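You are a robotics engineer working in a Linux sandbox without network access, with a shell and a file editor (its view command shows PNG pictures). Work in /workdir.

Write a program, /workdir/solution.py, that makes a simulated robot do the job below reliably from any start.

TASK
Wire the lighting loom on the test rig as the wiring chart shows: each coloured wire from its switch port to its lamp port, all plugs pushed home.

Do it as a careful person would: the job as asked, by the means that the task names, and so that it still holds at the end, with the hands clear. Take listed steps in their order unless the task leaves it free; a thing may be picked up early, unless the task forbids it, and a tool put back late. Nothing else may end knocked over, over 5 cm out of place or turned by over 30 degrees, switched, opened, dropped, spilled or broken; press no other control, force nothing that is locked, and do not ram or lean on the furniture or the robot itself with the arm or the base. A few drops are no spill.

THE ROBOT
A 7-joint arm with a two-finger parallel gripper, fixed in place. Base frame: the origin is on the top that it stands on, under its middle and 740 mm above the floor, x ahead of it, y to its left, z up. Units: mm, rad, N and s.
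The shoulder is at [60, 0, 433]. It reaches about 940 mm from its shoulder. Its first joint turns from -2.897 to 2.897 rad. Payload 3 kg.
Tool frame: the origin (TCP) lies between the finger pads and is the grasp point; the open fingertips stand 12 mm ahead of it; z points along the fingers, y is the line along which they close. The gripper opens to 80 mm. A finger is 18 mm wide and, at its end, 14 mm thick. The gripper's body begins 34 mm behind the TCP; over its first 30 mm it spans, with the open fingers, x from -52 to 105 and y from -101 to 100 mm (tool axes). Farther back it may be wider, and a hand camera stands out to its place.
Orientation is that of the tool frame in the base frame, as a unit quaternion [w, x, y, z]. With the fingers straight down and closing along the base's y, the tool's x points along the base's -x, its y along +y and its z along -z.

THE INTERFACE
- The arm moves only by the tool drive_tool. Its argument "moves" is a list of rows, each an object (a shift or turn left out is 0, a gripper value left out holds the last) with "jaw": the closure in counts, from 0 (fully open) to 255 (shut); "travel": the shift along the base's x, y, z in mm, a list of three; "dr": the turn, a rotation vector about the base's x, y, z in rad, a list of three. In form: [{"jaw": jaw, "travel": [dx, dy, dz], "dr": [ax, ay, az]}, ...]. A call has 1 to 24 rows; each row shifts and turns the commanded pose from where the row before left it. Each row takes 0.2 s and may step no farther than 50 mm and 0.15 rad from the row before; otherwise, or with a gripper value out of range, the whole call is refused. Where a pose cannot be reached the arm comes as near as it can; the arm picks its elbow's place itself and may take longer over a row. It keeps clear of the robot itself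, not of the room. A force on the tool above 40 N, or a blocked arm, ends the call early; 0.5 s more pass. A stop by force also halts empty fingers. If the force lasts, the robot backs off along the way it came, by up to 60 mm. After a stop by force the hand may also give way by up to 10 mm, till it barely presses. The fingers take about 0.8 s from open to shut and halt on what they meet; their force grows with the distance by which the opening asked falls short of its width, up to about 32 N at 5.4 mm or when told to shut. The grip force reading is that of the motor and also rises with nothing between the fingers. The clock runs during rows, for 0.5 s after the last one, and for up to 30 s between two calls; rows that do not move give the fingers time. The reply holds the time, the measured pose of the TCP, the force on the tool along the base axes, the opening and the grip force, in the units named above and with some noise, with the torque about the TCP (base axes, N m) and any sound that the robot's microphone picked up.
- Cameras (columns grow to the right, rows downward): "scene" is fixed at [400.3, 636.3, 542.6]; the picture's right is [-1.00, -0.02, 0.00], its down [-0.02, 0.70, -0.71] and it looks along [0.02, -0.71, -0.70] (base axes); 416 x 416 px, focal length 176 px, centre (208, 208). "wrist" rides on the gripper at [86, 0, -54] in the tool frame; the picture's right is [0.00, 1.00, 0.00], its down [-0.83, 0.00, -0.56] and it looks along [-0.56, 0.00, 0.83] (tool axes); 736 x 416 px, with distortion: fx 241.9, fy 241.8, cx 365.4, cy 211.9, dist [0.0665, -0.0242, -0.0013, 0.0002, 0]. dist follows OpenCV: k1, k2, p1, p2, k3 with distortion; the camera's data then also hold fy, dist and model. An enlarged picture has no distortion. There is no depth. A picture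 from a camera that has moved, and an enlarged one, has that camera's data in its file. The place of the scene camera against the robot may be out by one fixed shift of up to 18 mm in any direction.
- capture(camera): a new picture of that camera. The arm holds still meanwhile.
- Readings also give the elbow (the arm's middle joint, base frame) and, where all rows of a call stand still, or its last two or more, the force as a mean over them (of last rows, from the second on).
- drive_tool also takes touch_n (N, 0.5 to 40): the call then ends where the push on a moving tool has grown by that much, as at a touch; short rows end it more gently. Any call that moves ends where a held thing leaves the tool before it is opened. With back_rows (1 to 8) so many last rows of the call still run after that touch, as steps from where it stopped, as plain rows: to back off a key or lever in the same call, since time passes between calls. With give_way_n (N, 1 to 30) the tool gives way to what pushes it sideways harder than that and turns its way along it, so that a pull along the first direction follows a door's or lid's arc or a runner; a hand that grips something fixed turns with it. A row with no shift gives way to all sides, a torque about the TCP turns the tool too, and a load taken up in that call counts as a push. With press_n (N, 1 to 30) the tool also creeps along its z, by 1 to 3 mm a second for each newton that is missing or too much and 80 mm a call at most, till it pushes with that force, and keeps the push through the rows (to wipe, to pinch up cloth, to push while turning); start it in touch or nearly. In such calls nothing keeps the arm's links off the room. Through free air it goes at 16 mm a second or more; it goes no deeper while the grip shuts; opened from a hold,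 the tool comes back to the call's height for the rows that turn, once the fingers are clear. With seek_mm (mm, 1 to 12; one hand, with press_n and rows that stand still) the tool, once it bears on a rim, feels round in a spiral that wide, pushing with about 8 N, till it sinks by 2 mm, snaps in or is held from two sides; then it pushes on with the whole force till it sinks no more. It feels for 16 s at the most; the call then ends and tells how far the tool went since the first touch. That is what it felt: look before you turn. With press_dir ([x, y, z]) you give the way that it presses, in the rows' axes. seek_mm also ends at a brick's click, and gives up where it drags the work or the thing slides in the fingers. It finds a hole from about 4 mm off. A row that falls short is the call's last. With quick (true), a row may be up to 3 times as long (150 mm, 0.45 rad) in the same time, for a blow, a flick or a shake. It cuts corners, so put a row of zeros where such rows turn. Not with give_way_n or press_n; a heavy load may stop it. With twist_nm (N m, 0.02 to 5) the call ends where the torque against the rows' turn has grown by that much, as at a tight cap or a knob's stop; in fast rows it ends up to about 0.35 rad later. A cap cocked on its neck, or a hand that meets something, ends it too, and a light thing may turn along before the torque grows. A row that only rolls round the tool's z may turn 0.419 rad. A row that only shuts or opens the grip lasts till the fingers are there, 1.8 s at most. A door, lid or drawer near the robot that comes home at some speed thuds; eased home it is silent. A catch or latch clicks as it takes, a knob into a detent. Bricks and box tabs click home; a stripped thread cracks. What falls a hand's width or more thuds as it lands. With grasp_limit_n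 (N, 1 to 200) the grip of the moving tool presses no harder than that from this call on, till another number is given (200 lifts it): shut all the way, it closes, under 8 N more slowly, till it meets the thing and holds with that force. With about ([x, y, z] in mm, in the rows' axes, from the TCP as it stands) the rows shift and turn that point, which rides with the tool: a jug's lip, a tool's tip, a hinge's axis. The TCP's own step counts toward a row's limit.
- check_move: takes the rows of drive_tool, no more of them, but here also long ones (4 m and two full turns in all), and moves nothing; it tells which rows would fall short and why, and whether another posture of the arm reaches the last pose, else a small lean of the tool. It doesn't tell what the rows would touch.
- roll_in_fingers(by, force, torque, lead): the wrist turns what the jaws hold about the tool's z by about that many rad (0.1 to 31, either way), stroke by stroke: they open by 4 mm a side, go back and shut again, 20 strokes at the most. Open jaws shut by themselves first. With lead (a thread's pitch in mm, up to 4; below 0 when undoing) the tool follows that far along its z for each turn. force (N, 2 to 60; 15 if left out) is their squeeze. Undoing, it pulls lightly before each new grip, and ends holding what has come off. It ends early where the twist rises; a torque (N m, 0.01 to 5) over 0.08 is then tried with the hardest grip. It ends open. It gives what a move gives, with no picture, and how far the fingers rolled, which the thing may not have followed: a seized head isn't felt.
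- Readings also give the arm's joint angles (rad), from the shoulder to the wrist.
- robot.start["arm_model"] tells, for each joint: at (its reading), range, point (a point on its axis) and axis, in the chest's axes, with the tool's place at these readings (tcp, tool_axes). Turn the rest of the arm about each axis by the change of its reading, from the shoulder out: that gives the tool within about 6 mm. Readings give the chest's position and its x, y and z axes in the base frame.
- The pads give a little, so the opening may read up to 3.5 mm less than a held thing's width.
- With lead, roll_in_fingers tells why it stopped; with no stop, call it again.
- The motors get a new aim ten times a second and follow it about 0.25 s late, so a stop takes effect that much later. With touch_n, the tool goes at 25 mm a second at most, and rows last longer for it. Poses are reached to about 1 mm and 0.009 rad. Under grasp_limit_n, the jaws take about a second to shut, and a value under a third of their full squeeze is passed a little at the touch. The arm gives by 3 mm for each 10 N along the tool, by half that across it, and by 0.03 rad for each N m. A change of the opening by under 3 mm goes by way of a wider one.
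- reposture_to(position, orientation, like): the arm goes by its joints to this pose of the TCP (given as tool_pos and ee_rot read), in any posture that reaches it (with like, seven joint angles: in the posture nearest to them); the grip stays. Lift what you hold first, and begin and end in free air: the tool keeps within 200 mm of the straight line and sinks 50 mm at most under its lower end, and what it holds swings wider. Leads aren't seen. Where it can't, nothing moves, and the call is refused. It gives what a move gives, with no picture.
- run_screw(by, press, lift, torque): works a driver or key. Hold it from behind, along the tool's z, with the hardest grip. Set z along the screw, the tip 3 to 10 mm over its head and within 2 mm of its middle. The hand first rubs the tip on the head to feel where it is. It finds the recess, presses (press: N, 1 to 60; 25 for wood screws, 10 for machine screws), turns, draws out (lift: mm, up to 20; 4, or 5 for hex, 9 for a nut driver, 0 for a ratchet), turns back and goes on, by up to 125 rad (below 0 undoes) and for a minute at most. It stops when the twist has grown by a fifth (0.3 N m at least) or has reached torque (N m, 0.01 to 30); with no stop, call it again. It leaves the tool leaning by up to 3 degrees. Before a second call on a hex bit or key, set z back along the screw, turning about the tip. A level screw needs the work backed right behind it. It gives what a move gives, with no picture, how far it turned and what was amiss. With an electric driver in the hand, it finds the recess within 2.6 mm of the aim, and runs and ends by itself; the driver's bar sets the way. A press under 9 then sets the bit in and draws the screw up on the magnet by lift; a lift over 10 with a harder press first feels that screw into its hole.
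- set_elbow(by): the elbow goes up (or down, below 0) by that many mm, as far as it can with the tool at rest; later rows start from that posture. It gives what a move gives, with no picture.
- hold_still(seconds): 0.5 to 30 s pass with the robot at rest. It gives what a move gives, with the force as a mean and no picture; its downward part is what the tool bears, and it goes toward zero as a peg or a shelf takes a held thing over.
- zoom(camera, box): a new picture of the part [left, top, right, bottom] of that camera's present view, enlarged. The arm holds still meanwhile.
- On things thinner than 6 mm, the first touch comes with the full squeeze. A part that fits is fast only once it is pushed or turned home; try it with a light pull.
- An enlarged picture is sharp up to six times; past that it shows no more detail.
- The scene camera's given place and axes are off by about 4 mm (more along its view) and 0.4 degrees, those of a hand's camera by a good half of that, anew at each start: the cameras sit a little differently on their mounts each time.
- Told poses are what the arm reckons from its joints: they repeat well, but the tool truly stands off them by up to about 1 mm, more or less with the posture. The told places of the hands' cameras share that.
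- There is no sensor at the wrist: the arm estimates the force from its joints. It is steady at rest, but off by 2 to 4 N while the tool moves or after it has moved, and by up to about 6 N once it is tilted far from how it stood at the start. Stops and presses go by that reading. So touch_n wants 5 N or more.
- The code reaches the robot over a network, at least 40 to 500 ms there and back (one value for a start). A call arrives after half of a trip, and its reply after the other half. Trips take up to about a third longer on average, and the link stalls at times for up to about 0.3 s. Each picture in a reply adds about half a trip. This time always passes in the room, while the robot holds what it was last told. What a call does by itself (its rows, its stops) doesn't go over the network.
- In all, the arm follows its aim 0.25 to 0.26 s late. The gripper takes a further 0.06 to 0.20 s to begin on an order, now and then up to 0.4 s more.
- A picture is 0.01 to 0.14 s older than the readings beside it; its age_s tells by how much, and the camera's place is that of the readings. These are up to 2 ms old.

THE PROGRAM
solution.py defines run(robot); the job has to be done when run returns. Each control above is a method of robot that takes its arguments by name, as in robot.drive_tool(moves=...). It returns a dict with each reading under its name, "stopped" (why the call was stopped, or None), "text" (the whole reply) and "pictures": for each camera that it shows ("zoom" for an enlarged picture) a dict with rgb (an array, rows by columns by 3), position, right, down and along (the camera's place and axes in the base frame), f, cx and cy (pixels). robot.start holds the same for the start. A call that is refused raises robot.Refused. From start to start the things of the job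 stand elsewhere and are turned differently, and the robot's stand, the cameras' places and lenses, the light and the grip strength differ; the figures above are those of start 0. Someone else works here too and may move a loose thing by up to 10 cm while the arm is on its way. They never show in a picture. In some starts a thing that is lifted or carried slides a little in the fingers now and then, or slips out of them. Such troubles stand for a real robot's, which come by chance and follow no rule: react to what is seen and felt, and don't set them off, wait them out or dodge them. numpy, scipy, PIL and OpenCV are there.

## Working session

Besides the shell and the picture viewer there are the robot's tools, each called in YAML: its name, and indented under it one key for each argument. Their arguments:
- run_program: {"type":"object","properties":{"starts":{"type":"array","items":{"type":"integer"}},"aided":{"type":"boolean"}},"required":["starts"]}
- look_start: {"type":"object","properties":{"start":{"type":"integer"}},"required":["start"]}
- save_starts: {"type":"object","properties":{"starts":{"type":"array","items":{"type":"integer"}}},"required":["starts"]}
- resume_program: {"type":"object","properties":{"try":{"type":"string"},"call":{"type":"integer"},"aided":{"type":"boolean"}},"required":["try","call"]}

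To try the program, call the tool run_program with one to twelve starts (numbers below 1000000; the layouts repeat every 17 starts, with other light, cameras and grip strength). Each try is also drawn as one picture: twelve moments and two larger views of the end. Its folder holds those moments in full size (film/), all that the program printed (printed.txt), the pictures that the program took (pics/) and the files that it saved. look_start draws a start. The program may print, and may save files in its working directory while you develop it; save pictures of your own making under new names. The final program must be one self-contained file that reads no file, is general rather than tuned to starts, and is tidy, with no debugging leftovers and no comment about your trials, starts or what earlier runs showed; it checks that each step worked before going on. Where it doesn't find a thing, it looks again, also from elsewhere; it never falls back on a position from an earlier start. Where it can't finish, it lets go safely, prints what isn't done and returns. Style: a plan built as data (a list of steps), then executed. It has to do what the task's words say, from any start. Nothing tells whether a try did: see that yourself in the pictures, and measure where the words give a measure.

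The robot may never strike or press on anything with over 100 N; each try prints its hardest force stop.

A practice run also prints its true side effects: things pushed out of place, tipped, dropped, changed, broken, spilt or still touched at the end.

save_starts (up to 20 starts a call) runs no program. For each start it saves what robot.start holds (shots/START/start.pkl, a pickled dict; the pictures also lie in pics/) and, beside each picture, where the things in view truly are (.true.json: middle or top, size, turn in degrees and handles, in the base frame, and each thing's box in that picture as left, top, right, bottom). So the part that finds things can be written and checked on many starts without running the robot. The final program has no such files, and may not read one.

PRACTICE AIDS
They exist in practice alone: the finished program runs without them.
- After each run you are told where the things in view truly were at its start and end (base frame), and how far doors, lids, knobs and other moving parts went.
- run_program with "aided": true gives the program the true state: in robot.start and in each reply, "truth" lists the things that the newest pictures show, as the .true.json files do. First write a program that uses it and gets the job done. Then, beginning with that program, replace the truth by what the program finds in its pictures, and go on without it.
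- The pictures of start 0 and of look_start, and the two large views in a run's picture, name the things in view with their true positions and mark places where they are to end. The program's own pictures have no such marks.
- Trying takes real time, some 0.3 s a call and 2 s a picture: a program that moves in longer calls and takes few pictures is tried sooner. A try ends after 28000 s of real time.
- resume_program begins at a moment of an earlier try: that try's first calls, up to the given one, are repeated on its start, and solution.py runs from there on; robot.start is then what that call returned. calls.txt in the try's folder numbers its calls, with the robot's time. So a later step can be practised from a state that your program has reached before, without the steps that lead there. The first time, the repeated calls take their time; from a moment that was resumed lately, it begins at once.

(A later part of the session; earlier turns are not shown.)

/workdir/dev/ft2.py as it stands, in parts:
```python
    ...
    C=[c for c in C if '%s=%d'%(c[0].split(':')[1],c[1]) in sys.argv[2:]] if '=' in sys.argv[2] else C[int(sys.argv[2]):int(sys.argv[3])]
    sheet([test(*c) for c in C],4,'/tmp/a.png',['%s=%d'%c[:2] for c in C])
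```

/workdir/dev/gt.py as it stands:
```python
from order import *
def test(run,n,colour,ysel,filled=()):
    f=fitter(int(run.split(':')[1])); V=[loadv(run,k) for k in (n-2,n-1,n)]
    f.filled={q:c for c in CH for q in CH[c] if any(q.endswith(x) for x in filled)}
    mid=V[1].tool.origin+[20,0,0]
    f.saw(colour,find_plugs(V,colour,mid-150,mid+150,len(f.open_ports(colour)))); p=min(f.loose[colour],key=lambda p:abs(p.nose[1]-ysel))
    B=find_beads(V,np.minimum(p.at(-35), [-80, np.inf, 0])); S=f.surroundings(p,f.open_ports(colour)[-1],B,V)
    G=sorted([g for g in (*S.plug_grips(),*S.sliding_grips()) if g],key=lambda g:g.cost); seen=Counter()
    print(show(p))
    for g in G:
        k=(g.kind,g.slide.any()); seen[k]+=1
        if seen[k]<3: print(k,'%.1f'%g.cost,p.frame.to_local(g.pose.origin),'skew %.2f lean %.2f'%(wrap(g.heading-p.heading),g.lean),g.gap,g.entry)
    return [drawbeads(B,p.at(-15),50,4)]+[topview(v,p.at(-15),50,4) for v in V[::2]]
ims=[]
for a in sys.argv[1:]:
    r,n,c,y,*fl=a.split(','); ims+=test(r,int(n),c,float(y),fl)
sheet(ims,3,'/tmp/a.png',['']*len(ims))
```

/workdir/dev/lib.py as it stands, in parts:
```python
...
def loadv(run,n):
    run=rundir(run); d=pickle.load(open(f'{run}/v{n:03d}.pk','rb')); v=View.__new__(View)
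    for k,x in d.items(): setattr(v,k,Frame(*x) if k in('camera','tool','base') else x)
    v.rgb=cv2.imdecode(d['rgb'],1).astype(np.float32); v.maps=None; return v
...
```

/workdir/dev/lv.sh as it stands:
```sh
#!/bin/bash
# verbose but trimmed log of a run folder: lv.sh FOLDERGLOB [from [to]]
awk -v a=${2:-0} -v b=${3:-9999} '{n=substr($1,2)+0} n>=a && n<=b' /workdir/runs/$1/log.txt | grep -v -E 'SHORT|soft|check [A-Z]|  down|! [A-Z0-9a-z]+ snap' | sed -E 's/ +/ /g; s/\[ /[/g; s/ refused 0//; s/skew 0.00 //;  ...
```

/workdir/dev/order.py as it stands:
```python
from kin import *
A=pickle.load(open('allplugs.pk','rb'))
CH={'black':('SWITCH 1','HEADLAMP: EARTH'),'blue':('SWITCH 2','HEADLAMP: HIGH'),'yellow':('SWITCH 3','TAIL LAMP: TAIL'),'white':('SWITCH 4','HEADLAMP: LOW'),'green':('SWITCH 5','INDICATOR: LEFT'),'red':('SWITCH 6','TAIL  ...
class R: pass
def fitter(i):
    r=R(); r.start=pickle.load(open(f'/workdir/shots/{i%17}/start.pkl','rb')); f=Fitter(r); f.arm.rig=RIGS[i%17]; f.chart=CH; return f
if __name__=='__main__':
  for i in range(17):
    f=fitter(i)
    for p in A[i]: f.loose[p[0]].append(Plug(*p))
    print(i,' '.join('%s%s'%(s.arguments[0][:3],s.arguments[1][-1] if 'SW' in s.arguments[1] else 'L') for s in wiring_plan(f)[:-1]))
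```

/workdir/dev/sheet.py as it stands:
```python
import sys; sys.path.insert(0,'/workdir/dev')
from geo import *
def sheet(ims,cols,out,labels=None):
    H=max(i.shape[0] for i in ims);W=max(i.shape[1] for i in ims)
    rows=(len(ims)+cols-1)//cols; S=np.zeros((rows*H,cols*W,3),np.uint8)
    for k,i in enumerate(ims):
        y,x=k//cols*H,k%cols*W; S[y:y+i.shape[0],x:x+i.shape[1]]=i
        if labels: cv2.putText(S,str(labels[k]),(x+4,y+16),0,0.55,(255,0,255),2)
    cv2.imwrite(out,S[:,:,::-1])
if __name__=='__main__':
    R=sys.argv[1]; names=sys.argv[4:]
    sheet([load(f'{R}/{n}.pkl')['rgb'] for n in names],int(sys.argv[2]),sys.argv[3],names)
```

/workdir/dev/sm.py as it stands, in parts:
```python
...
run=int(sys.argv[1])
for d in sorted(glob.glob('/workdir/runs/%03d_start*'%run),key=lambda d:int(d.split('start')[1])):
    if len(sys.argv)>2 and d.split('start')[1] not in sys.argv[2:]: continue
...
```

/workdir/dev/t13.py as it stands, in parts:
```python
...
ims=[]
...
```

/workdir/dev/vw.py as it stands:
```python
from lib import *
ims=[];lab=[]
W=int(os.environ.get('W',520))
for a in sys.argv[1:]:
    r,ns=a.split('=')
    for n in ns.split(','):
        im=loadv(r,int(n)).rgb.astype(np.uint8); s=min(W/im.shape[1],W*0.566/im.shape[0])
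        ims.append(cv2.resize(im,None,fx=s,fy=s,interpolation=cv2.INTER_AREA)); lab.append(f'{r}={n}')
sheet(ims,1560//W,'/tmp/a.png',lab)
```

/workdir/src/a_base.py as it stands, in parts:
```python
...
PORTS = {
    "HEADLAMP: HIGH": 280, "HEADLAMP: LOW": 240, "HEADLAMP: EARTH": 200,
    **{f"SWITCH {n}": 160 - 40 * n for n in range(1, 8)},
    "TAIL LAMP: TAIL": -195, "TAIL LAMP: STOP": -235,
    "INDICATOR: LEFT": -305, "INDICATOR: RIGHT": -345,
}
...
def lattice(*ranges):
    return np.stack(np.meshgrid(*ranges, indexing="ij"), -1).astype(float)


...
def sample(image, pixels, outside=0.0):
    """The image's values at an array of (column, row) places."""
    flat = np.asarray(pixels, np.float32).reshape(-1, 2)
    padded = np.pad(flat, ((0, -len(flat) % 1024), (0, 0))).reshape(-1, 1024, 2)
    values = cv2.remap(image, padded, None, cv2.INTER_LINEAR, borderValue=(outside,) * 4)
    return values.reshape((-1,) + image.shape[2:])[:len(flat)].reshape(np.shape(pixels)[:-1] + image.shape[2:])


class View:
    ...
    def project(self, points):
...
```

run_program:
  starts: [86,87,89,90,93,95,97,100]

```text
start 86: the program ran to its end; ended at 719 s after 479 calls; force stops 1, the hardest at 40 N; side effects: none; picture: runs/027_start86/film.png
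truly, at the start (base frame, mm): blue wire middle [519.0, 564.0, 4.0]; blue bullet plug middle [651.0, 537.0, 6.0], turned -109.0 degrees; blue bullet plug middle [636.0, 499.0, 6.0], turned -112.0 degrees; black wire middle [480.0, 533.0, 3.0]; black bullet plug middle [586.0, 454.0, 6.0], turned -132.0 degrees; black bullet plug middle [561.0, 423.0, 6.0], turned -135.0 degrees; white wire middle [539.0, 496.0, 2.0]; white bullet plug middle [641.0, 410.0, 6.0], turned -136.0 degrees; white bullet plug middle [611.0, 381.0, 6.0], turned -138.0 degrees; yellow wire middle [366.0, 384.0, 3.0]; yellow bullet plug middle [488.0, 330.0, 6.0], turned -119.0 degrees; yellow bullet plug middle [468.0, 294.0, 6.0], turned -126.0 degrees; green wire middle [327.0, 334.0, 3.0]; green bullet plug middle [429.0, 250.0, 6.0], turned -131.0 degrees; green bullet plug middle [404.0, 221.0, 6.0], turned -139.0 degrees; red wire middle [262.0, 215.0, 2.0]
truly, at the end (base frame, mm): blue wire middle [602.0, 469.0, 19.0]; blue bullet plug middle [758.0, 452.0, 40.0], turned -135.0 degrees; blue bullet plug middle [616.0, 310.0, 40.0], turned -136.0 degrees; black wire middle [568.0, 442.0, 16.0]; black bullet plug middle [701.0, 395.0, 40.0], turned -134.0 degrees; black bullet plug middle [645.0, 338.0, 40.0], turned -135.0 degrees; white wire middle [561.0, 417.0, 19.0]; white bullet plug middle [729.0, 423.0, 40.0], turned -135.0 degrees; white bullet plug middle [560.0, 254.0, 40.0], turned -135.0 degrees; yellow wire middle [425.0, 282.0, 16.0]; yellow bullet plug middle [588.0, 282.0, 40.0], turned -135.0 degrees; yellow bullet plug middle [422.0, 116.0, 40.0], turned -135.0 degrees; green wire middle [359.0, 201.0, 17.0]; green bullet plug middle [531.0, 225.0, 40.0],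 turned -135.0 degrees; green bullet plug middle [344.0, 38.0, 40.0], turned -135.0 degrees; red wire middle [364.0, 197.0, 22.0]
All seven wires are plugged in as the chart shows.

start 87: the program ran to its end; ended at 866 s after 487 calls; force stops 1, the hardest at 40 N; side effects: none; picture: runs/027_start87/film.png
truly, at the start (base frame, mm): blue wire middle [591.0, 563.0, 2.0]; blue bullet plug middle [719.0, 521.0, 6.0], turned -118.0 degrees; blue bullet plug middle [699.0, 483.0, 6.0], turned -118.0 degrees; black wire middle [515.0, 460.0, 2.0]; black bullet plug middle [647.0, 430.0, 6.0], turned -112.0 degrees; black bullet plug middle [630.0, 392.0, 6.0], turned -111.0 degrees; white wire middle [460.0, 396.0, 4.0]; white bullet plug middle [590.0, 359.0, 6.0], turned -113.0 degrees; white bullet plug middle [571.0, 320.0, 6.0], turned -113.0 degrees; yellow wire middle [410.0, 425.0, 4.0]; yellow bullet plug middle [509.0, 323.0, 6.0], turned -139.0 degrees; yellow bullet plug middle [463.0, 311.0, 6.0], turned -142.0 degrees; green wire middle [395.0, 349.0, 3.0]; green bullet plug middle [460.0, 238.0, 6.0], turned -163.0 degrees; green bullet plug middle [426.0, 213.0, 6.0], turned -160.0 degrees; red wire middle [290.0, 280.0, 2.0]
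truly, at the end (base frame, mm): blue wire middle [600.0, 467.0, 20.0]; blue bullet plug middle [758.0, 452.0, 40.0], turned -135.0 degrees; blue bullet plug middle [616.0, 310.0, 40.0], turned -135.0 degrees; black wire middle [590.0, 465.0, 15.0]; black bullet plug middle [701.0, 395.0, 40.0], turned -135.0 degrees; black bullet plug middle [644.0, 338.0, 40.0], turned -135.0 degrees; white wire middle [547.0, 379.0, 22.0]; white bullet plug middle [729.0, 423.0, 40.0], turned -134.0 degrees; white bullet plug middle [559.0, 253.0, 40.0], turned -134.0 degrees; yellow wire middle [425.0, 284.0, 19.0]; yellow bullet plug middle [588.0, 282.0, 40.0], turned -136.0 degrees; yellow bullet plug middle [422.0, 116.0, 40.0], turned -135.0 degrees; green wire middle [399.0, 224.0, 19.0]; green bullet plug middle [531.0, 225.0, 40.0], turned -135.0 degrees; green bullet plug middle [344.0, 38.0, 40.0], turned -136.0 degrees; red wire middle [359.0, 229.0, 14.0]
All seven wires are plugged in as the chart shows.

start 89: the program ran to its end; ended at 854 s after 560 calls; force stops 0; side effects: none; picture: runs/027_start89/film.png
truly, at the start (base frame, mm): blue wire middle [416.0, 486.0, 0.0]; blue bullet plug middle [541.0, 429.0, 6.0], turned -130.0 degrees; blue bullet plug middle [508.0, 396.0, 6.0], turned -110.0 degrees; black wire middle [645.0, 475.0, 2.0]; black bullet plug middle [685.0, 346.0, 6.0], turned -172.0 degrees; black bullet plug middle [644.0, 340.0, 6.0], turned -172.0 degrees; white wire middle [505.0, 384.0, 2.0]; white bullet plug middle [609.0, 297.0, 6.0], turned -141.0 degrees; white bullet plug middle [576.0, 271.0, 6.0], turned -139.0 degrees; yellow wire middle [398.0, 258.0, 2.0]; yellow bullet plug middle [523.0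, 208.0, 6.0], turned -121.0 degrees; yellow bullet plug middle [502.0, 172.0, 6.0], turned -121.0 degrees; green wire middle [314.0, 302.0, 3.0]; green bullet plug middle [411.0, 209.0, 6.0], turned -143.0 degrees; green bullet plug middle [377.0, 183.0, 6.0], turned -142.0 degrees; red wire middle [319.0, 212.0, 2.0]
truly, at the end (base frame, mm): blue wire middle [599.0, 395.0, 18.0]; blue bullet plug middle [758.0, 381.0, 40.0], turned -135.0 degrees; blue bullet plug middle [616.0, 239.0, 40.0], turned -135.0 degrees; black wire middle [614.0, 401.0, 16.0]; black bullet plug middle [701.0, 324.0, 40.0], turned -135.0 degrees; black bullet plug middle [645.0, 268.0, 40.0], turned -135.0 degrees; white wire middle [563.0, 349.0, 18.0]; white bullet plug middle [729.0, 352.0, 40.0], turned -135.0 degrees; white bullet plug middle [560.0, 183.0, 40.0], turned -135.0 degrees; yellow wire middle [419.0, 205.0, 18.0]; yellow bullet plug middle [588.0, 211.0, 40.0], turned -135.0 degrees; yellow bullet plug middle [422.0, 45.0, 40.0], turned -134.0 degrees; green wire middle [368.0, 142.0, 20.0]; green bullet plug middle [531.0, 154.0, 40.0], turned -135.0 degrees; green bullet plug middle [344.0, -33.0, 40.0], turned -136.0 degrees; red wire middle [356.0, 152.0, 16.0]
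All seven wires are plugged in as the chart shows.

start 90: the program ran to its end; ended at 875 s after 514 calls; force stops 0; side effects: none; picture: runs/027_start90/film.png
truly, at the start (base frame, mm): blue wire middle [814.0, 27.0, 2.0]; blue bullet plug middle [858.0, -101.0, 6.0], turned -170.0 degrees; blue bullet plug middle [816.0, -108.0, 6.0], turned -170.0 degrees; black wire middle [749.0, 86.0, 3.0]; black bullet plug middle [746.0, -55.0, 6.0], turned 173.0 degrees; black bullet plug middle [720.0, -36.0, 6.0], turned 180.0 degrees; white wire middle [682.0, 8.0, 2.0]; white bullet plug middle [674.0, -123.0, 6.0], turned 173.0 degrees; white bullet plug middle [631.0, -119.0, 6.0], turned 166.0 degrees; yellow wire middle [547.0, 66.0, 2.0]; yellow bullet plug middle [580.0, -67.0, 6.0], turned -167.0 degrees; yellow bullet plug middle [538.0, -65.0, 6.0], turned -177.0 degrees; green wire middle [454.0, 0.0, 3.0]; green bullet plug middle [481.0, -129.0, 6.0], turned -170.0 degrees; green bullet plug middle [439.0, -136.0, 6.0], turned -170.0 degrees; red wire middle [476.0, 112.0, 2.0]
truly, at the end (base frame, mm): blue wire middle [756.0, -44.0, 18.0]; blue bullet plug middle [855.0, -166.0, 40.0], turned 180.0 degrees; blue bullet plug middle [655.0, -166.0, 40.0], turned 180.0 degrees; black wire middle [745.0, -37.0, 18.0]; black bullet plug middle [775.0, -166.0, 40.0], turned 180.0 degrees; black bullet plug middle [695.0, -166.0, 40.0], turned 179.0 degrees; white wire middle [687.0, -55.0, 17.0]; white bullet plug middle [815.0, -166.0, 40.0], turned -180.0 degrees; white bullet plug middle [575.0, -166.0, 40.0], turned 180.0 degrees; yellow wire middle [493.0, -51.0, 18.0]; yellow bullet plug middle [615.0, -166.0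, 40.0], turned -179.0 degrees; yellow bullet plug middle [380.0, -166.0, 40.0], turned 179.0 degrees; green wire middle [380.0, -67.0, 20.0]; green bullet plug middle [535.0, -166.0, 40.0], turned -179.0 degrees; green bullet plug middle [270.0, -166.0, 40.0], turned 180.0 degrees; red wire middle [421.0, -41.0, 19.0]
All seven wires are plugged in as the chart shows.

start 93: the program ran to its end; ended at 1100 s after 735 calls; force stops 0; side effects: none; picture: runs/027_start93/film.png
truly, at the start (base frame, mm): blue wire middle [694.0, 461.0, 2.0]; blue bullet plug middle [757.0, 342.0, 6.0], turned -161.0 degrees; blue bullet plug middle [717.0, 328.0, 6.0], turned -161.0 degrees; black wire middle [541.0, 377.0, 3.0]; black bullet plug middle [658.0, 310.0, 6.0], turned -130.0 degrees; black bullet plug middle [632.0, 277.0, 6.0], turned -131.0 degrees; white wire middle [608.0, 330.0, 3.0]; white bullet plug middle [695.0, 229.0, 6.0], turned -145.0 degrees; white bullet plug middle [660.0, 205.0, 6.0], turned -145.0 degrees; yellow wire middle [433.0, 180.0, 3.0]; yellow bullet plug middle [571.0, 164.0, 6.0], turned -102.0 degrees; yellow bullet plug middle [550.0, 128.0, 6.0], turned -107.0 degrees; green wire middle [346.0, 148.0, 4.0]; green bullet plug middle [459.0, 120.0, 6.0], turned -123.0 degrees; green bullet plug middle [478.0, 86.0, 6.0], turned -113.0 degrees; red wire middle [358.0, 102.0, 2.0]
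truly, at the end (base frame, mm): blue wire middle [676.0, 329.0, 17.0]; blue bullet plug middle [828.0, 310.0, 40.0], turned -135.0 degrees; blue bullet plug middle [687.0, 169.0, 40.0], turned -136.0 degrees; black wire middle [654.0, 320.0, 18.0]; black bullet plug middle [772.0, 254.0, 40.0], turned -136.0 degrees; black bullet plug middle [715.0, 197.0, 40.0], turned -135.0 degrees; white wire middle [633.0, 279.0, 20.0]; white bullet plug middle [800.0, 282.0, 40.0], turned -135.0 degrees; white bullet plug middle [630.0, 112.0, 40.0], turned -135.0 degrees; yellow wire middle [513.0, 78.0, 31.0]; yellow bullet plug middle [659.0, 140.0, 40.0], turned -135.0 degrees; yellow bullet plug middle [492.0, -26.0, 40.0], turned -109.0 degrees; green wire middle [471.0, 24.0, 25.0]; green bullet plug middle [415.0, -104.0, 40.0], turned -136.0 degrees; green bullet plug middle [602.0, 84.0, 40.0], turned -135.0 degrees; red wire middle [448.0, 84.0, 27.0]
All seven wires are plugged in as the chart shows.

start 95: the program ran to its end; ended at 1024 s after 697 calls; force stops 1, the hardest at 56 N; side effects: none; picture: runs/027_start95/film.png
truly, at the start (base frame, mm): blue wire middle [588.0, 413.0, 3.0]; blue bullet plug middle [709.0, 351.0, 6.0], turned -127.0 degrees; blue bullet plug middle [683.0, 319.0, 6.0], turned -127.0 degrees; black wire middle [662.0, 377.0, 2.0]; black bullet plug middle [721.0, 256.0, 6.0], turned -162.0 degrees; black bullet plug middle [681.0, 243.0, 6.0], turned -162.0 degrees; white wire middle [453.0, 284.0, 2.0]; white bullet plug middle [568.0, 213.0, 6.0], turned -131.0 degrees; white bullet plug middle [540.0, 181.0, 6.0], turned -131.0 degrees; yellow wire middle [446.0, 180.0, 2.0]; yellow bullet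 plug middle [565.0, 117.0, 6.0], turned -127.0 degrees; yellow bullet plug middle [539.0, 83.0, 6.0], turned -127.0 degrees; green wire middle [368.0, 133.0, 2.0]; green bullet plug middle [488.0, 73.0, 6.0], turned -125.0 degrees; green bullet plug middle [465.0, 39.0, 6.0], turned -129.0 degrees; red wire middle [314.0, 127.0, 3.0]
truly, at the end (base frame, mm): blue wire middle [636.0, 288.0, 17.0]; blue bullet plug middle [793.0, 275.0, 40.0], turned -135.0 degrees; blue bullet plug middle [651.0, 133.0, 40.0], turned -135.0 degrees; black wire middle [616.0, 233.0, 25.0]; black bullet plug middle [736.0, 218.0, 40.0], turned -135.0 degrees; black bullet plug middle [680.0, 162.0, 40.0], turned -135.0 degrees; white wire middle [598.0, 244.0, 18.0]; white bullet plug middle [765.0, 246.0, 40.0], turned -135.0 degrees; white bullet plug middle [595.0, 77.0, 40.0], turned -135.0 degrees; yellow wire middle [457.0, 104.0, 18.0]; yellow bullet plug middle [623.0, 105.0, 40.0], turned -135.0 degrees; yellow bullet plug middle [457.0, -61.0, 40.0], turned -135.0 degrees; green wire middle [407.0, 23.0, 18.0]; green bullet plug middle [567.0, 48.0, 40.0], turned -135.0 degrees; green bullet plug middle [379.0, -139.0, 40.0], turned -135.0 degrees; red wire middle [394.0, 53.0, 15.0]
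All seven wires are plugged in as the chart shows.

start 97: the program ran to its end; ended at 799 s after 492 calls; force stops 0; side effects: none; picture: runs/027_start97/film.png
truly, at the start (base frame, mm): blue wire middle [761.0, -54.0, 3.0]; blue bullet plug middle [845.0, -158.0, 6.0], turned -151.0 degrees; blue bullet plug middle [809.0, -182.0, 6.0], turned -151.0 degrees; black wire middle [718.0, 36.0, 2.0]; black bullet plug middle [733.0, -96.0, 6.0], turned 174.0 degrees; black bullet plug middle [690.0, -97.0, 6.0], turned 178.0 degrees; white wire middle [582.0, -34.0, 3.0]; white bullet plug middle [653.0, -150.0, 6.0], turned -156.0 degrees; white bullet plug middle [617.0, -162.0, 6.0], turned -161.0 degrees; yellow wire middle [537.0, -1.0, 3.0]; yellow bullet plug middle [544.0, -132.0, 6.0], turned -179.0 degrees; yellow bullet plug middle [519.0, -135.0, 6.0], turned 178.0 degrees; green wire middle [476.0, 10.0, 2.0]; green bullet plug middle [473.0, -125.0, 6.0], turned 170.0 degrees; green bullet plug middle [432.0, -117.0, 6.0], turned 170.0 degrees; red wire middle [395.0, -48.0, 2.0]
truly, at the end (base frame, mm): blue wire middle [764.0, -96.0, 17.0]; blue bullet plug middle [855.0, -216.0, 40.0], turned -180.0 degrees; blue bullet plug middle [655.0, -216.0, 40.0], turned 180.0 degrees; black wire middle [759.0, -93.0, 17.0]; black bullet plug middle [775.0, -216.0, 40.0], turned -180.0 degrees; black bullet plug middle [695.0, -216.0, 40.0], turned -180.0 degrees; white wire middle [680.0, -134.0, 27.0]; white bullet plug middle [815.0, -216.0, 40.0], turned -180.0 degrees; white bullet plug middle [575.0, -216.0, 40.0], turned -180.0 degrees; yellow wire middle [483.0, -108.0, 18.0]; yellow bullet plug middle [615.0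, -216.0, 40.0], turned -180.0 degrees; yellow bullet plug middle [380.0, -216.0, 40.0], turned -180.0 degrees; green wire middle [415.0, -110.0, 20.0]; green bullet plug middle [535.0, -216.0, 40.0], turned -180.0 degrees; green bullet plug middle [270.0, -216.0, 40.0], turned 180.0 degrees; red wire middle [423.0, -91.0, 15.0]
All seven wires are plugged in as the chart shows.

start 100: the program ran to its end; ended at 883 s after 548 calls; force stops 1, the hardest at 40 N; side effects: none; picture: runs/027_start100/film.png
truly, at the start (base frame, mm): blue wire middle [504.0, 372.0, 4.0]; blue bullet plug middle [637.0, 366.0, 6.0], turned -107.0 degrees; blue bullet plug middle [631.0, 324.0, 6.0], turned -98.0 degrees; black wire middle [666.0, 393.0, 2.0]; black bullet plug middle [727.0, 272.0, 6.0], turned -162.0 degrees; black bullet plug middle [687.0, 259.0, 6.0], turned -162.0 degrees; white wire middle [511.0, 310.0, 3.0]; white bullet plug middle [578.0, 193.0, 6.0], turned -159.0 degrees; white bullet plug middle [538.0, 178.0, 6.0], turned -159.0 degrees; yellow wire middle [436.0, 151.0, 2.0]; yellow bullet plug middle [566.0, 116.0, 6.0], turned -114.0 degrees; yellow bullet plug middle [549.0, 78.0, 6.0], turned -114.0 degrees; green wire middle [309.0, 132.0, 2.0]; green bullet plug middle [440.0, 99.0, 6.0], turned -113.0 degrees; green bullet plug middle [423.0, 61.0, 6.0], turned -113.0 degrees; red wire middle [300.0, 16.0, 2.0]
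truly, at the end (base frame, mm): blue wire middle [645.0, 244.0, 26.0]; blue bullet plug middle [793.0, 275.0, 40.0], turned -134.0 degrees; blue bullet plug middle [652.0, 133.0, 40.0], turned -135.0 degrees; black wire middle [650.0, 254.0, 24.0]; black bullet plug middle [736.0, 218.0, 40.0], turned -135.0 degrees; black bullet plug middle [680.0, 162.0, 40.0], turned -135.0 degrees; white wire middle [608.0, 229.0, 22.0]; white bullet plug middle [765.0, 246.0, 40.0], turned -135.0 degrees; white bullet plug middle [595.0, 77.0, 40.0], turned -135.0 degrees; yellow wire middle [458.0, 104.0, 17.0]; yellow bullet plug middle [623.0, 105.0, 40.0], turned -135.0 degrees; yellow bullet plug middle [457.0, -61.0, 40.0], turned -135.0 degrees; green wire middle [396.0, 36.0, 21.0]; green bullet plug middle [567.0, 48.0, 40.0], turned -135.0 degrees; green bullet plug middle [379.0, -139.0, 40.0], turned -135.0 degrees; red wire middle [394.0, 53.0, 15.0]
All seven wires are plugged in as the chart shows.
```

```bash
cd /workdir; python3 dev/sm.py 27; for d in runs/027_*; do grep " check " $d/log.txt | tail -14 | sed -E 's/.* ([-0-9.]+) \[ *([-0-9.]+) +([-0-9.]+).*\[.*/\1|\2,\3/' | tr '\n' ' '; echo; done
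```

```text
# 86 redL red6 [oraL 27:-176,-205,8/-178,-195,-3 W8 34:-176,-184,9/-231,-153,-18 L2] [ora7 39:-230,-150,-17 S4 rg] [gre5 45:-87,-134,-3/-89,-85,-4 L1 !somet 49:-86,-134,-4/-77,-63,1 S4 FORCE 53:-75,-102,-2/-86,-133,-3 L1] greL yel3 yelL whiL whi4 bla1 blaL bluL blu2 | chk 14 (0.77, 0.6)
# 87 bla1 blaL whi4 whiL gre5 greL redL red6 blu2 [bluL 65:-78,308,36 W8 72:-138,259,42 L0] [yelL 77:-71,-29,-9/-74,-38,-7 W8 FORCE 84:-74,-28,2/-171,28,-33 W8 91:-133,7,7/-164,30,-14 L2 NO SN] yel3 oraL ora7 | chk 14 (0.77, 0.2)
# 89 bla1 blaL yelL yel3 whiL whi4 [blu2 50:-138,88,8/-170,154,12 S6 rg] [bluL 56:-171,161,20 S12 rg] redL [red6 70:-54,-175,-24 S5 rg] [gre5 76:-124,-96,1/-131,-127,-4 U7 rg] [greL 85:-122,-132,4 W8 92:-253,-175,-36 L0] [ora7 97:-89,-331,16/-101,-291,16 U6 rg 102:-101,-188,8 S9 rg 110:-65,-131,18 L0] [oraL srv 120:-85,-343,-33 L3] | chk 14 (0.74, 0.1)
# 90 [greL 17:-30,-134,10/-37,-92,10 L1 NO SN] gre5 red6 [redL 32:-138,-116,1 S6 36:-104,-143,1 S6 rg] yel3 yelL whi4 whiL [oraL STRAI 65:-131,-296,-13/-121,-255,-12 L2] ora7 [blu2 75:-66,285,11/-59,243,10 L2 NO SN] bluL [blaL 85:-129,145,2/-111,169,-7 W8 95:-222,109,26/-121,170,-3 S6 rg] [bla1 101:-202,75,-52 L4 !somet 105:-202,75,-55 S7 rg] | chk 14 (0.74, -0.2)
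# 93 redL red6 [gre5 27:-91,-124,25/-127,-114,11 W9 34:-181,-93,-30/-148,-134,-15 S7 rg 42:-75,-56,-0/-147,-134,-14 W9 49:-179,-113,-59 L2] [greL srv 59:-176,-5,-48 S7 !somet 66:-175,-4,-47 U10~ 74:-189,-9,-3 U10 rg 82:-178,-33,-11 S6 rg 90:-182,-54,-21 S6 rg !nogrip 98:-169,-162,-44 L2] yel3 [yelL 108:-87,-17,75 L6 rg NO SN !hole srv 122:-58,-166,-2 L0 rg] whiL whi4 [bla1 141:-70,118,22/-85,202,27 W9 151:-144,115,-6/-171,169,-12 L3] blaL bluL blu2 oraL ora7 | chk 14 (0.77, -0.4)
# 95 blaL bla1 bluL blu2 [gre5 POP FORCE 37:-73,-77,10/-64,-118,5 L0] greL [redL 54:-112,-212,-14/-100,-184,-17 U6 rg] red6 [yel3 65:-44,-33,8/-50,12,11 L2 !somet 69:-43,-34,8/-45,26,16 W8 79:-51,-32,23/-91,2,27 L0 NO SN] [yelL 84:-46,-36,9 W7 94:-58,-59,-20 L2] whi4 [whiL 104:-118,80,2 L2 !moved 108:-119,101,23 S7 !moved 115:-125,119,39 L8 !somet 122:-125,120,39 U10~ rg 131:-87,165,29 L0] ora7 oraL [blaL 156:-62,118,47 U9 163:-68,122,15 L1 !somet 167:-89,148,45 L0 rg] | chk 33 (0.73, -0.0)
# 97 blu2 bluL [bla1 27:-92,120,-8/-115,112,9 W7 34:-155,88,5/-93,119,-9 L0] [blaL 39:-87,113,-27 W9 46:-178,165,18 S8 rg] whi4 whiL redL red6 yelL [yel3 80:-93,-15,-56 U7 !somet 87:-75,6,-39 L1] gre5 greL ora7 oraL | chk 14 (0.68, -0.7)
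# 100 blaL bla1 red6 [redL 32:-28,-233,-11 W7 39:-56,-192,-1 L1] yelL yel3 whi4 [whiL 62:-21,41,-34 W8 FORCE 69:-51,96,-21 L0] [gre5 74:-127,-91,23/-111,-130,22 W8 84:-211,-43,-39/-146,-135,-19 W7 94:-201,-44,-15/-225,-88,-4 L0] greL [bluL 104:-187,252,95/-146,238,78 S6 rg] blu2 [ora7 118:-116,-309,19/-129,-269,19 U5 rg] [oraL STRAI 124:-116,-326,-45 L3] | chk 14 (0.74, -0.1)
0.87|-0.1,-0.5 0.85|1.,-0. 0.74|2.3,-0.1 0.77|2.1,-0.1 0.85|0.2,0.3 0.86|0.4,0.1 0.85|1.5,0.2 0.86|0.1,0.1 0.86|0.3,0. 0.86|0.6,0. 0.86|0.3,0.1 0.88|0.6,0.2 0.86|0.1,0.1 0.87|0.6,-0.3 
0.87|0.6,0.6 0.85|1.5,0.1 0.77|2.4,-0.3 0.77|2.2,0.1 0.86|0.6,0.6 0.86|0.9,0.2 0.85|1.4,0.2 0.86|0.9,0.4 0.85|1.1,0.3 0.86|1.4,0.1 0.86|1.2,0.3 0.87|1.4,0.2 0.87|1.1,0.3 0.87|1.4,0.4 
0.87|0.2,0.3 0.85|1.3,-0.2 0.77|2.1,0.2 0.78|2.1,0.2 0.86|0.3,0.5 0.86|0.9,0.5 0.85|1.6,-0.4 0.86|0.4,0.6 0.85|0.8,0.2 0.86|1.1,0.5 0.86|0.8,0.2 0.87|1.2,0.2 0.86|0.7,0.5 0.86|1.2,0.1 
0.86|0.3,-0.1 0.85|1.4,-0.3 0.74|2.1,-0.4 0.78|1.7,-0.3 0.85|0.1,-0.1 0.86|0.5,-0.2 0.85|0.7,-0.1 0.86|0.2,-0. 0.85|0.4,-0.1 0.85|0.7,-0.2 0.86|0.2,-0.3 0.87|0.6,0.1 0.86|0.1,0.4 0.86|0.4,-0.1 
0.88|-0.2,0.6 0.85|0.7,0.3 0.74|2.1,0.6 0.77|2.1,0.7 0.86|0.2,0.7 0.86|0.5,0.1 0.85|1.3,0.5 0.84|-0.1,0.1 0.86|0.6,0.4 0.86|0.6,0.7 0.86|0.5,0.8 0.88|0.5,0.8 0.87|0.2,0.5 0.87|0.3,0.6 
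0.87|-0.4,0.1 0.86|0.6,-0.2 0.77|1.5,0.1 0.78|1.5,0.1 0.85|-0.3,0.9 0.86|0.6,-0.1 0.85|1.4,0.4 0.85|0.3,-0. 0.85|0.6,0. 0.86|0.8,0.3 0.85|0.3,0.2 0.88|0.7,0.3 0.86|0.3,0.4 0.86|0.5,0.1 
0.88|0.6,-0.3 0.86|1.4,-0.1 0.73|2.9,-0.5 0.75|2.5,-0.2 0.87|0.4,-0. 0.87|0.5,-0.1 0.86|1.4,0.1 0.87|0.2,0. 0.87|0.4,-0. 0.86|0.6,-0. 0.87|0.5,0. 0.88|0.4,0.1 0.87|-0.,-0.3 0.88|0.3,-0.1 
0.87|-0.3,0.1 0.85|0.7,-0. 0.77|1.8,-0.2 0.77|1.6,-0.1 0.85|-0.4,0.2 0.86|-0.6,0. 0.68|-0.7,0.2 0.86|-0.4,0. 0.86|-0.1,0.1 0.86|0.1,0.1 0.87|-0.2,0.1 0.88|-0.1,0.4 0.87|-0.3,0.4 0.88|-0.2,0.2 
```

```bash
cd /workdir/dev; cat > fin.py <<'E'
# fin.py RUN [starts]: strips of all 14 ports from the last check
from lib import *
run=int(sys.argv[1]); rows=[]
for d in sorted(glob.glob('/workdir/runs/%03d_start*'%run),key=lambda d:int(d.split('start')[1])):
    if len(sys.argv)>2 and d.split('start')[1] not in sys.argv[2:]: continue
    n=len(glob.glob(d+'/v*.pk')); st=np.arange(-330,330,100); V=[loadv(d,n-6+k) for k in range(7)]; ims=[]
    for port,y in PORTS.items():
        v=V[np.abs(st-y).argmin()]; im=sample(v.rgb,v.project(lattice(np.arange(-42,9,1/3.6),y-np.arange(-15,15,1/3.6),[40])[:,:,0]))
        im=(im*1.3).clip(0,255).astype(np.uint8); im[int(17.2*3.6),::4]=255; ims.append(im)
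    r=np.hstack(ims).copy(); cv2.putText(r,d.split('start')[1],(2,14),0,.5,(255,0,255),2); rows.append(r)
cv2.imwrite('/tmp/a.png',np.vstack(rows)[...,::-1])
E
python3 fin.py 27
```

```text
(no output)
```

View /tmp/a.png

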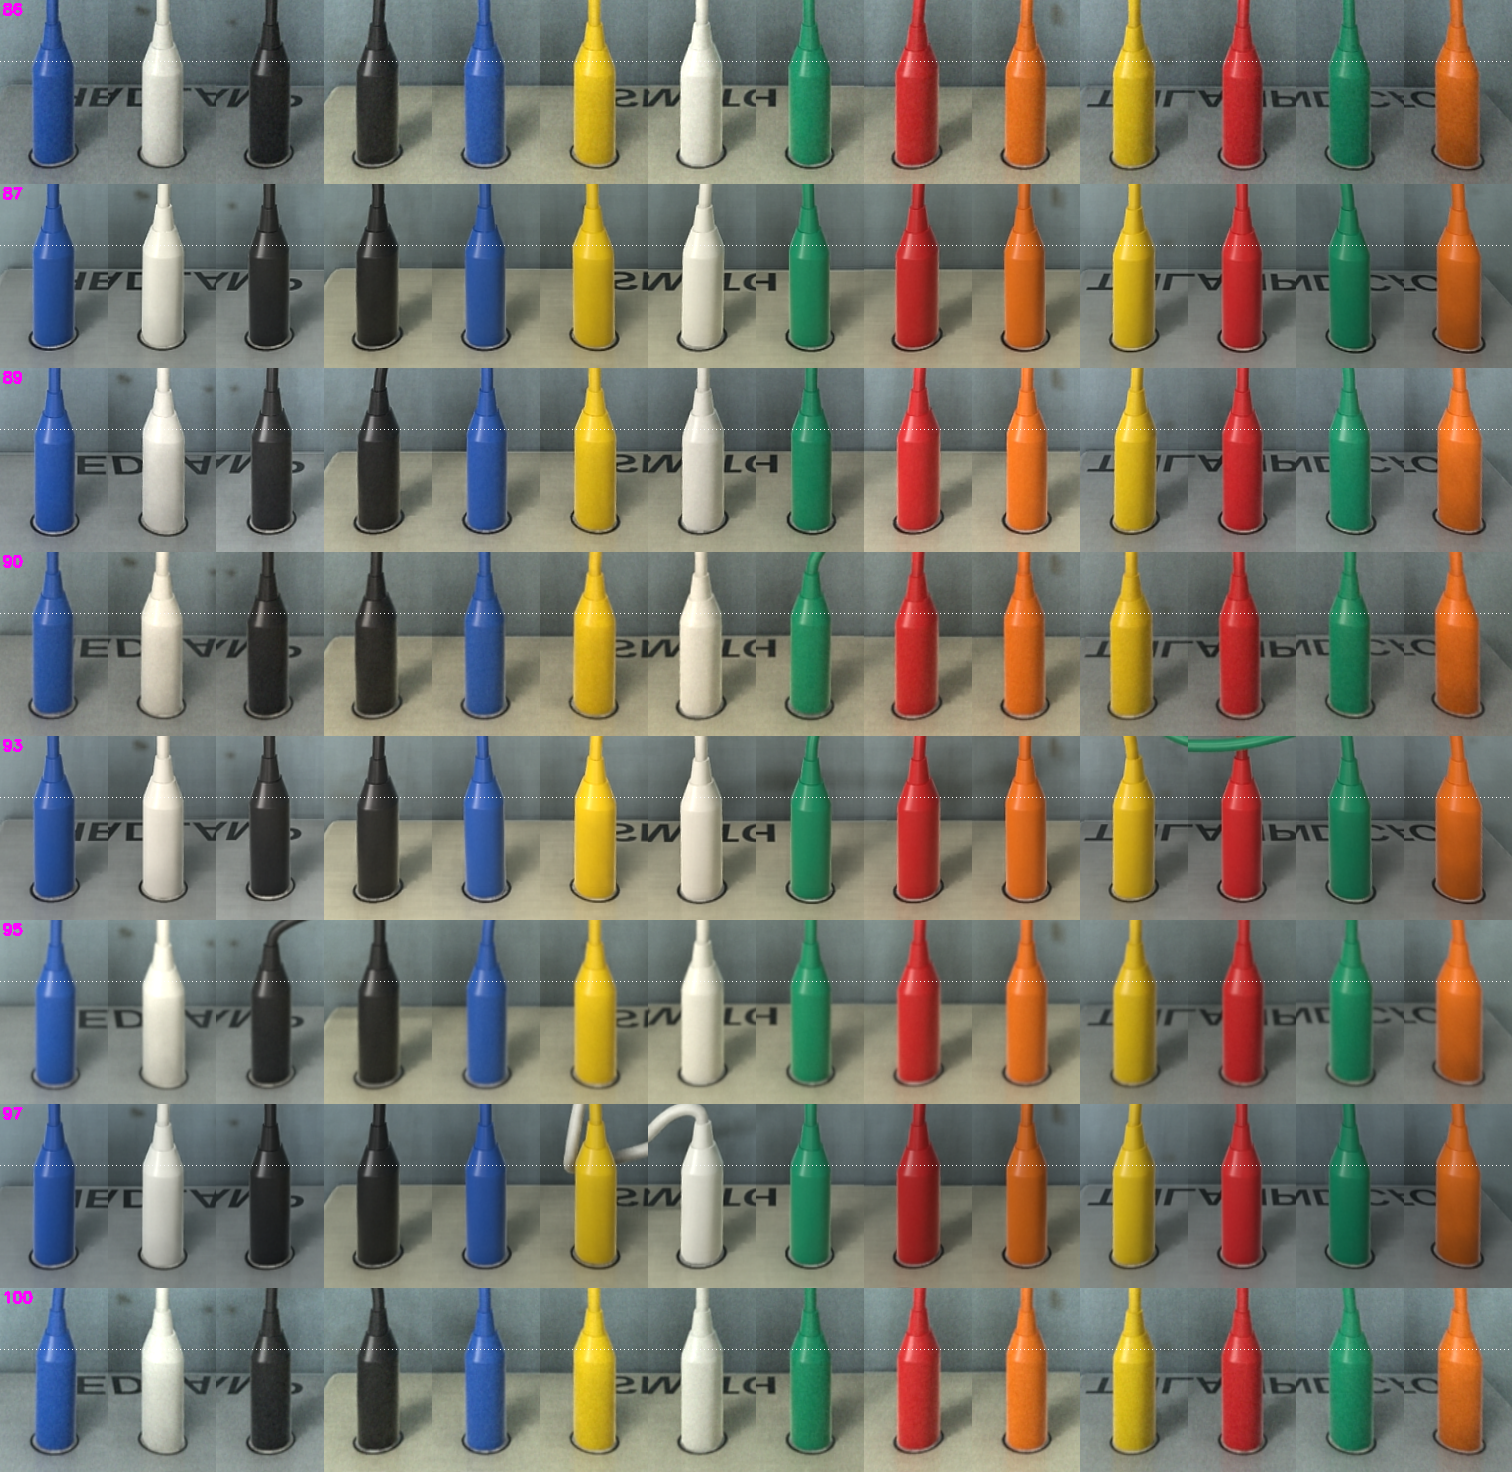

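```bash
cd /workdir; for f in 86 87 95 100; do grep -B4 -A3 FORCE runs/027_start$f/log.txt | sed -E 's/ +/ /g' | cut -c1-120; echo; done; dev/lv.sh 027_start93 108 112; grep -h -A3 "no snap" runs/027_start{87,90,95}/log.txt | sed -E 's/ +/ /g; s/the commanded pose is now the measured one//' | cut -c1-150; cd dev; python3 vw.py 27:95=31,33,34,35,36,38
```

```text
[49] inspect gre(-86,-134,6.2 h-4 p0.00) gre(-77,-63,7.0 h1 p0.04)
[49] grip shallow cost 4.8 [-18. 0. 10.8] skew 0.00 lean 0.00 16.0 None refused 0 
[50] down [ 0. -0.1 -0.4] [ 1.1 2.2 -0.1]
[50] soft 12.8 [ 0.9 2.5 -0.8]
[50] ! FORCE1 40N None [-94.7 -62.3 16.5] [-0.3 1. -0.2]
[50] shut 11.0 [0.3 0.3 0.1] [ 0.1 1. -0.5]
[50] LAID gre(-77,-98,5.5 h0 p0.00) [-94.9 -98. 17.3]
[53] inspect gre(-75,-102,5.8 h-2 p0.00) gre(-86,-133,6.0 h-3 p0.01)

[74] pushed True [ 0.5 -0.3 -0.6] [-10.6 -2.1 -2.1] 10.6
[74] ===== yellow 549.9 [ 0.8 1.3 -0.3 1.1 -0. 0.4 1.6]
[77] inspect yel(-71,-29,6.8 h-9 p-0.08) yel(-74,-38,8.6 h-7 p-0.11)
[80] grip wire cost 8.5 [-129.3 12.4 6.8] skew 0.13 lean 0.00 12 None refused 0 
[81] ! FORCE6 40N None [-197.2 3.6 12.8] [ 1.6 -0.3 -0.3]
[81] down [0.1 0.4 0.5] [ 1.6 -0.3 -0.3]
[81] soft 2.9 [ 1.6 -0.1 -0.3]
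[81] shut 2.2 [0.1 0.4 0.4] [ 1.4 -0.1 -0.5]

[33] to SWITCH 2
[34] ! TOUCH13 snap [-23.8 80.1 49.4] [-1.9 -0.8 -1.6]
[34] pushed True [-4.6 0.1 -0.6] [-1.9 -0.8 -1.6] 10.0
[34] ===== green 193.6 [ 0.6 0.8 -0.4 2.1 -0.2 0.2 1.4]
[34] ! FORCE5 56N pop [-42.5 -3. 94.2] [-2.1 0. -1.4]
[37] inspect gre(-73,-77,4.8 h10 p-0.00) gre(-64,-118,4.7 h5 p-0.02)
[37] grip leaning cost 0.0 [-21. -0. 9.8] skew 0.00 lean 0.30 20.0 None refused 0 
[38] down [ 0.8 -0.7 0.1] [-1.4 -0.4 -1.7]

[59] inspect whi(-22,42,7.1 h-34 p-0.00)
[62] inspect whi(-21,41,7.1 h-34 p-0.01)
[65] grip wire cost 8.0 [-88.9 -1.8 6.8] skew 0.14 lean 0.00 12 None refused 0 
[66] down [-0.1 -0.1 0.3] [-1. -0.3 -0.7]
[66] ! FORCE1 40N None [-96.4 89.2 12.4] [-0.6 0. -1.3]
[66] soft 2.8 [-0.8 0.1 -1.6]
[66] shut 1.3 [-0.1 -0.1 0.2] [-0.8 0. -1.5]
[66] LAID whi(-65,70,5.5 h-32 p0.00) [-139.8 118.2 17.1]

[108] inspect yel(-87,-17,8.2 h75 p-0.25)
[108] grip leaning cost 6.7 [-18.8 -0 7.3] skew 0.70 lean 0.05 36.8 [-36 20 0] 
[109] shut 10.2
[110] regrip 0.94 4.8 -0.9 yel(-74,68,11.9 h20 p0.11)
[110] redown [-0.2 0.1 0 ]
[110] to TAIL LAMP: TAIL
[111] ! TOUCH10 None [-33.4 -195.4 43.6] [0.6 -0.1 0.2]
[111] no snap [-11.8 -0.3 -3.5] [0.6 -0.1 0.2]
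[111] TROUBLE the pin missed its hole
[111] LAID yel(-77,-191,5.5 h-1 p0.00) [-97 -191.4 18.8]
[111] ===== yellow
[93] no snap [-13. 0.1 0.1] [-1.4 -1. -0.6]
[93] ! stopped in row 3: it sank and bears again, or is held from two sides;  snap [ -15.8 -195.5 49.4] [-2.3 -0.1 0.2]
[93] pushed True [ 1. -0.5 2.4] [-2.3 -0.1 0.2] 10.4
[93] ===== yellow 702.0 [ 1.1 0.6 -0.5 2.7 -0.1 -0.2 1.5]
--
[19] no snap [-13.5 0.3 0.8] [-3.6 -1.2 -0.2]
[19] ! stopped in row 3: it sank and bears again, or is held from two sides;  snap [ -20.3 -303.8 49.2] [-1.9 -0.3 0.5]
[19] pushed True [ 0.4 -1.6 0.1] [-1.9 -0.3 0.5] 10.5
[19] ===== green 111.0 [ 0.4 0.6 -0.7 2.9 -0.4 0. 1.7]
--
[77] no snap [-13.2 0.6 -0.3] [-1.9 0.2 0.2]
[77] ! stopped in row 3: it sank and bears again, or is held from two sides;  snap [-16.2 78.6 49.4] [-0.8 -1.3 0.1]
[77] pushed True [ 0.6 -1.4 0. ] [-0.8 -1.3 0.1] 10.5
[77] ===== blue 616.6 [ 0.3 0.9 -0.5 1.9 0.2 0.4 1.4]
--
[81] no snap [-13.7 0.4 -0.7] [-4.2 -0.7 -0.1]
[81] ! stopped in row 3: it sank and bears again, or is held from two sides;  snap [-20.6 39.8 44.5] [-1.3 -0.6 -2. ]
[81] pushed True [ 0.2 -0.2 -5. ] [-1.3 -0.6 -2. ] 10.3
[81] ===== yellow 493.4 [ 0.5 0.7 -0.3 2.2 -0.3 0.2 1.4]
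```

View /tmp/a.png

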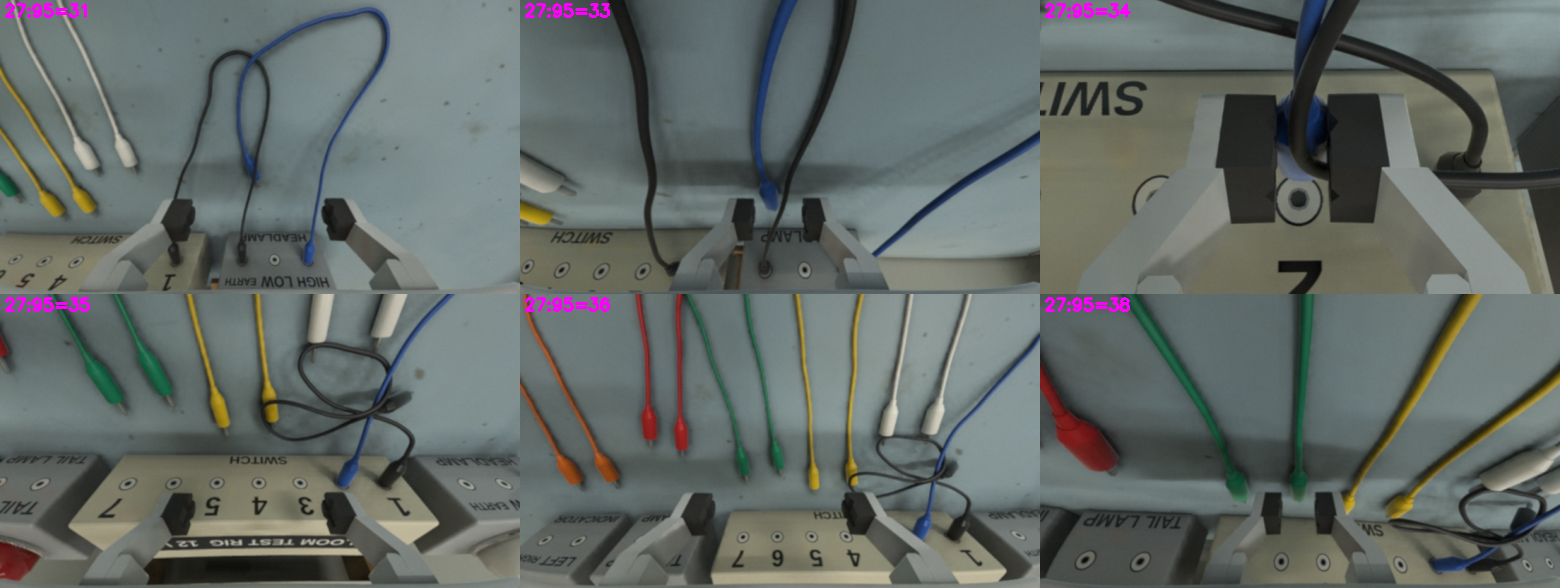

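```bash
cd /workdir; dev/lv.sh 027_start95 32 33; cd dev; python3 gt.py 27:95,32,blue,200,EARTH,1,HIGH
```

```text
[32] inspect blu(-96,217,5.6 h18 p-0.02)
[32] grip leaning cost 3.2 [-17 0 9.8] skew 0.30 lean 0.30 27.2 [-4 -12 0] 
[33] recheck 0.89 -6.36 0.23
[33] shut 10.0
[33] to SWITCH 2
blu(-96,217,5.6 h18 p-0.01)
('leaning', np.False_) 3.2 [-17.15  -0.     9.68] skew -0.30 lean 0.30 27.2 [ -4. -12.   0.]
('leaning', np.False_) 3.5 [-17.15  -0.     9.68] skew -0.30 lean 0.30 23.2 [ -4. -12.   0.]
('upright', np.False_) 6.1 [-10.12   0.     7.66] skew 0.00 lean 0.00 20.0 [-8.  0.  0.]
('shallow', np.False_) 6.3 [-18.16  -0.    10.64] skew 0.00 lean 0.00 20.0 None
('upright', np.False_) 6.4 [-10.12   0.     7.66] skew 0.00 lean 0.00 16.0 [-8.  0.  0.]
('shallow', np.False_) 6.6 [-18.16  -0.    10.64] skew 0.00 lean 0.00 16.0 None
('upright', np.True_) 9.9 [17.88  0.    8.08] skew 0.00 lean 0.00 17.0 None
('upright', np.True_) 10.3 [25.88  0.    8.2 ] skew 0.00 lean 0.00 17.0 None
('shallow', np.True_) 10.9 [17.84  0.   11.18] skew 0.00 lean 0.00 17.0 None
('shallow', np.True_) 11.3 [25.83  0.   11.3 ] skew 0.00 lean 0.00 17.0 None
```

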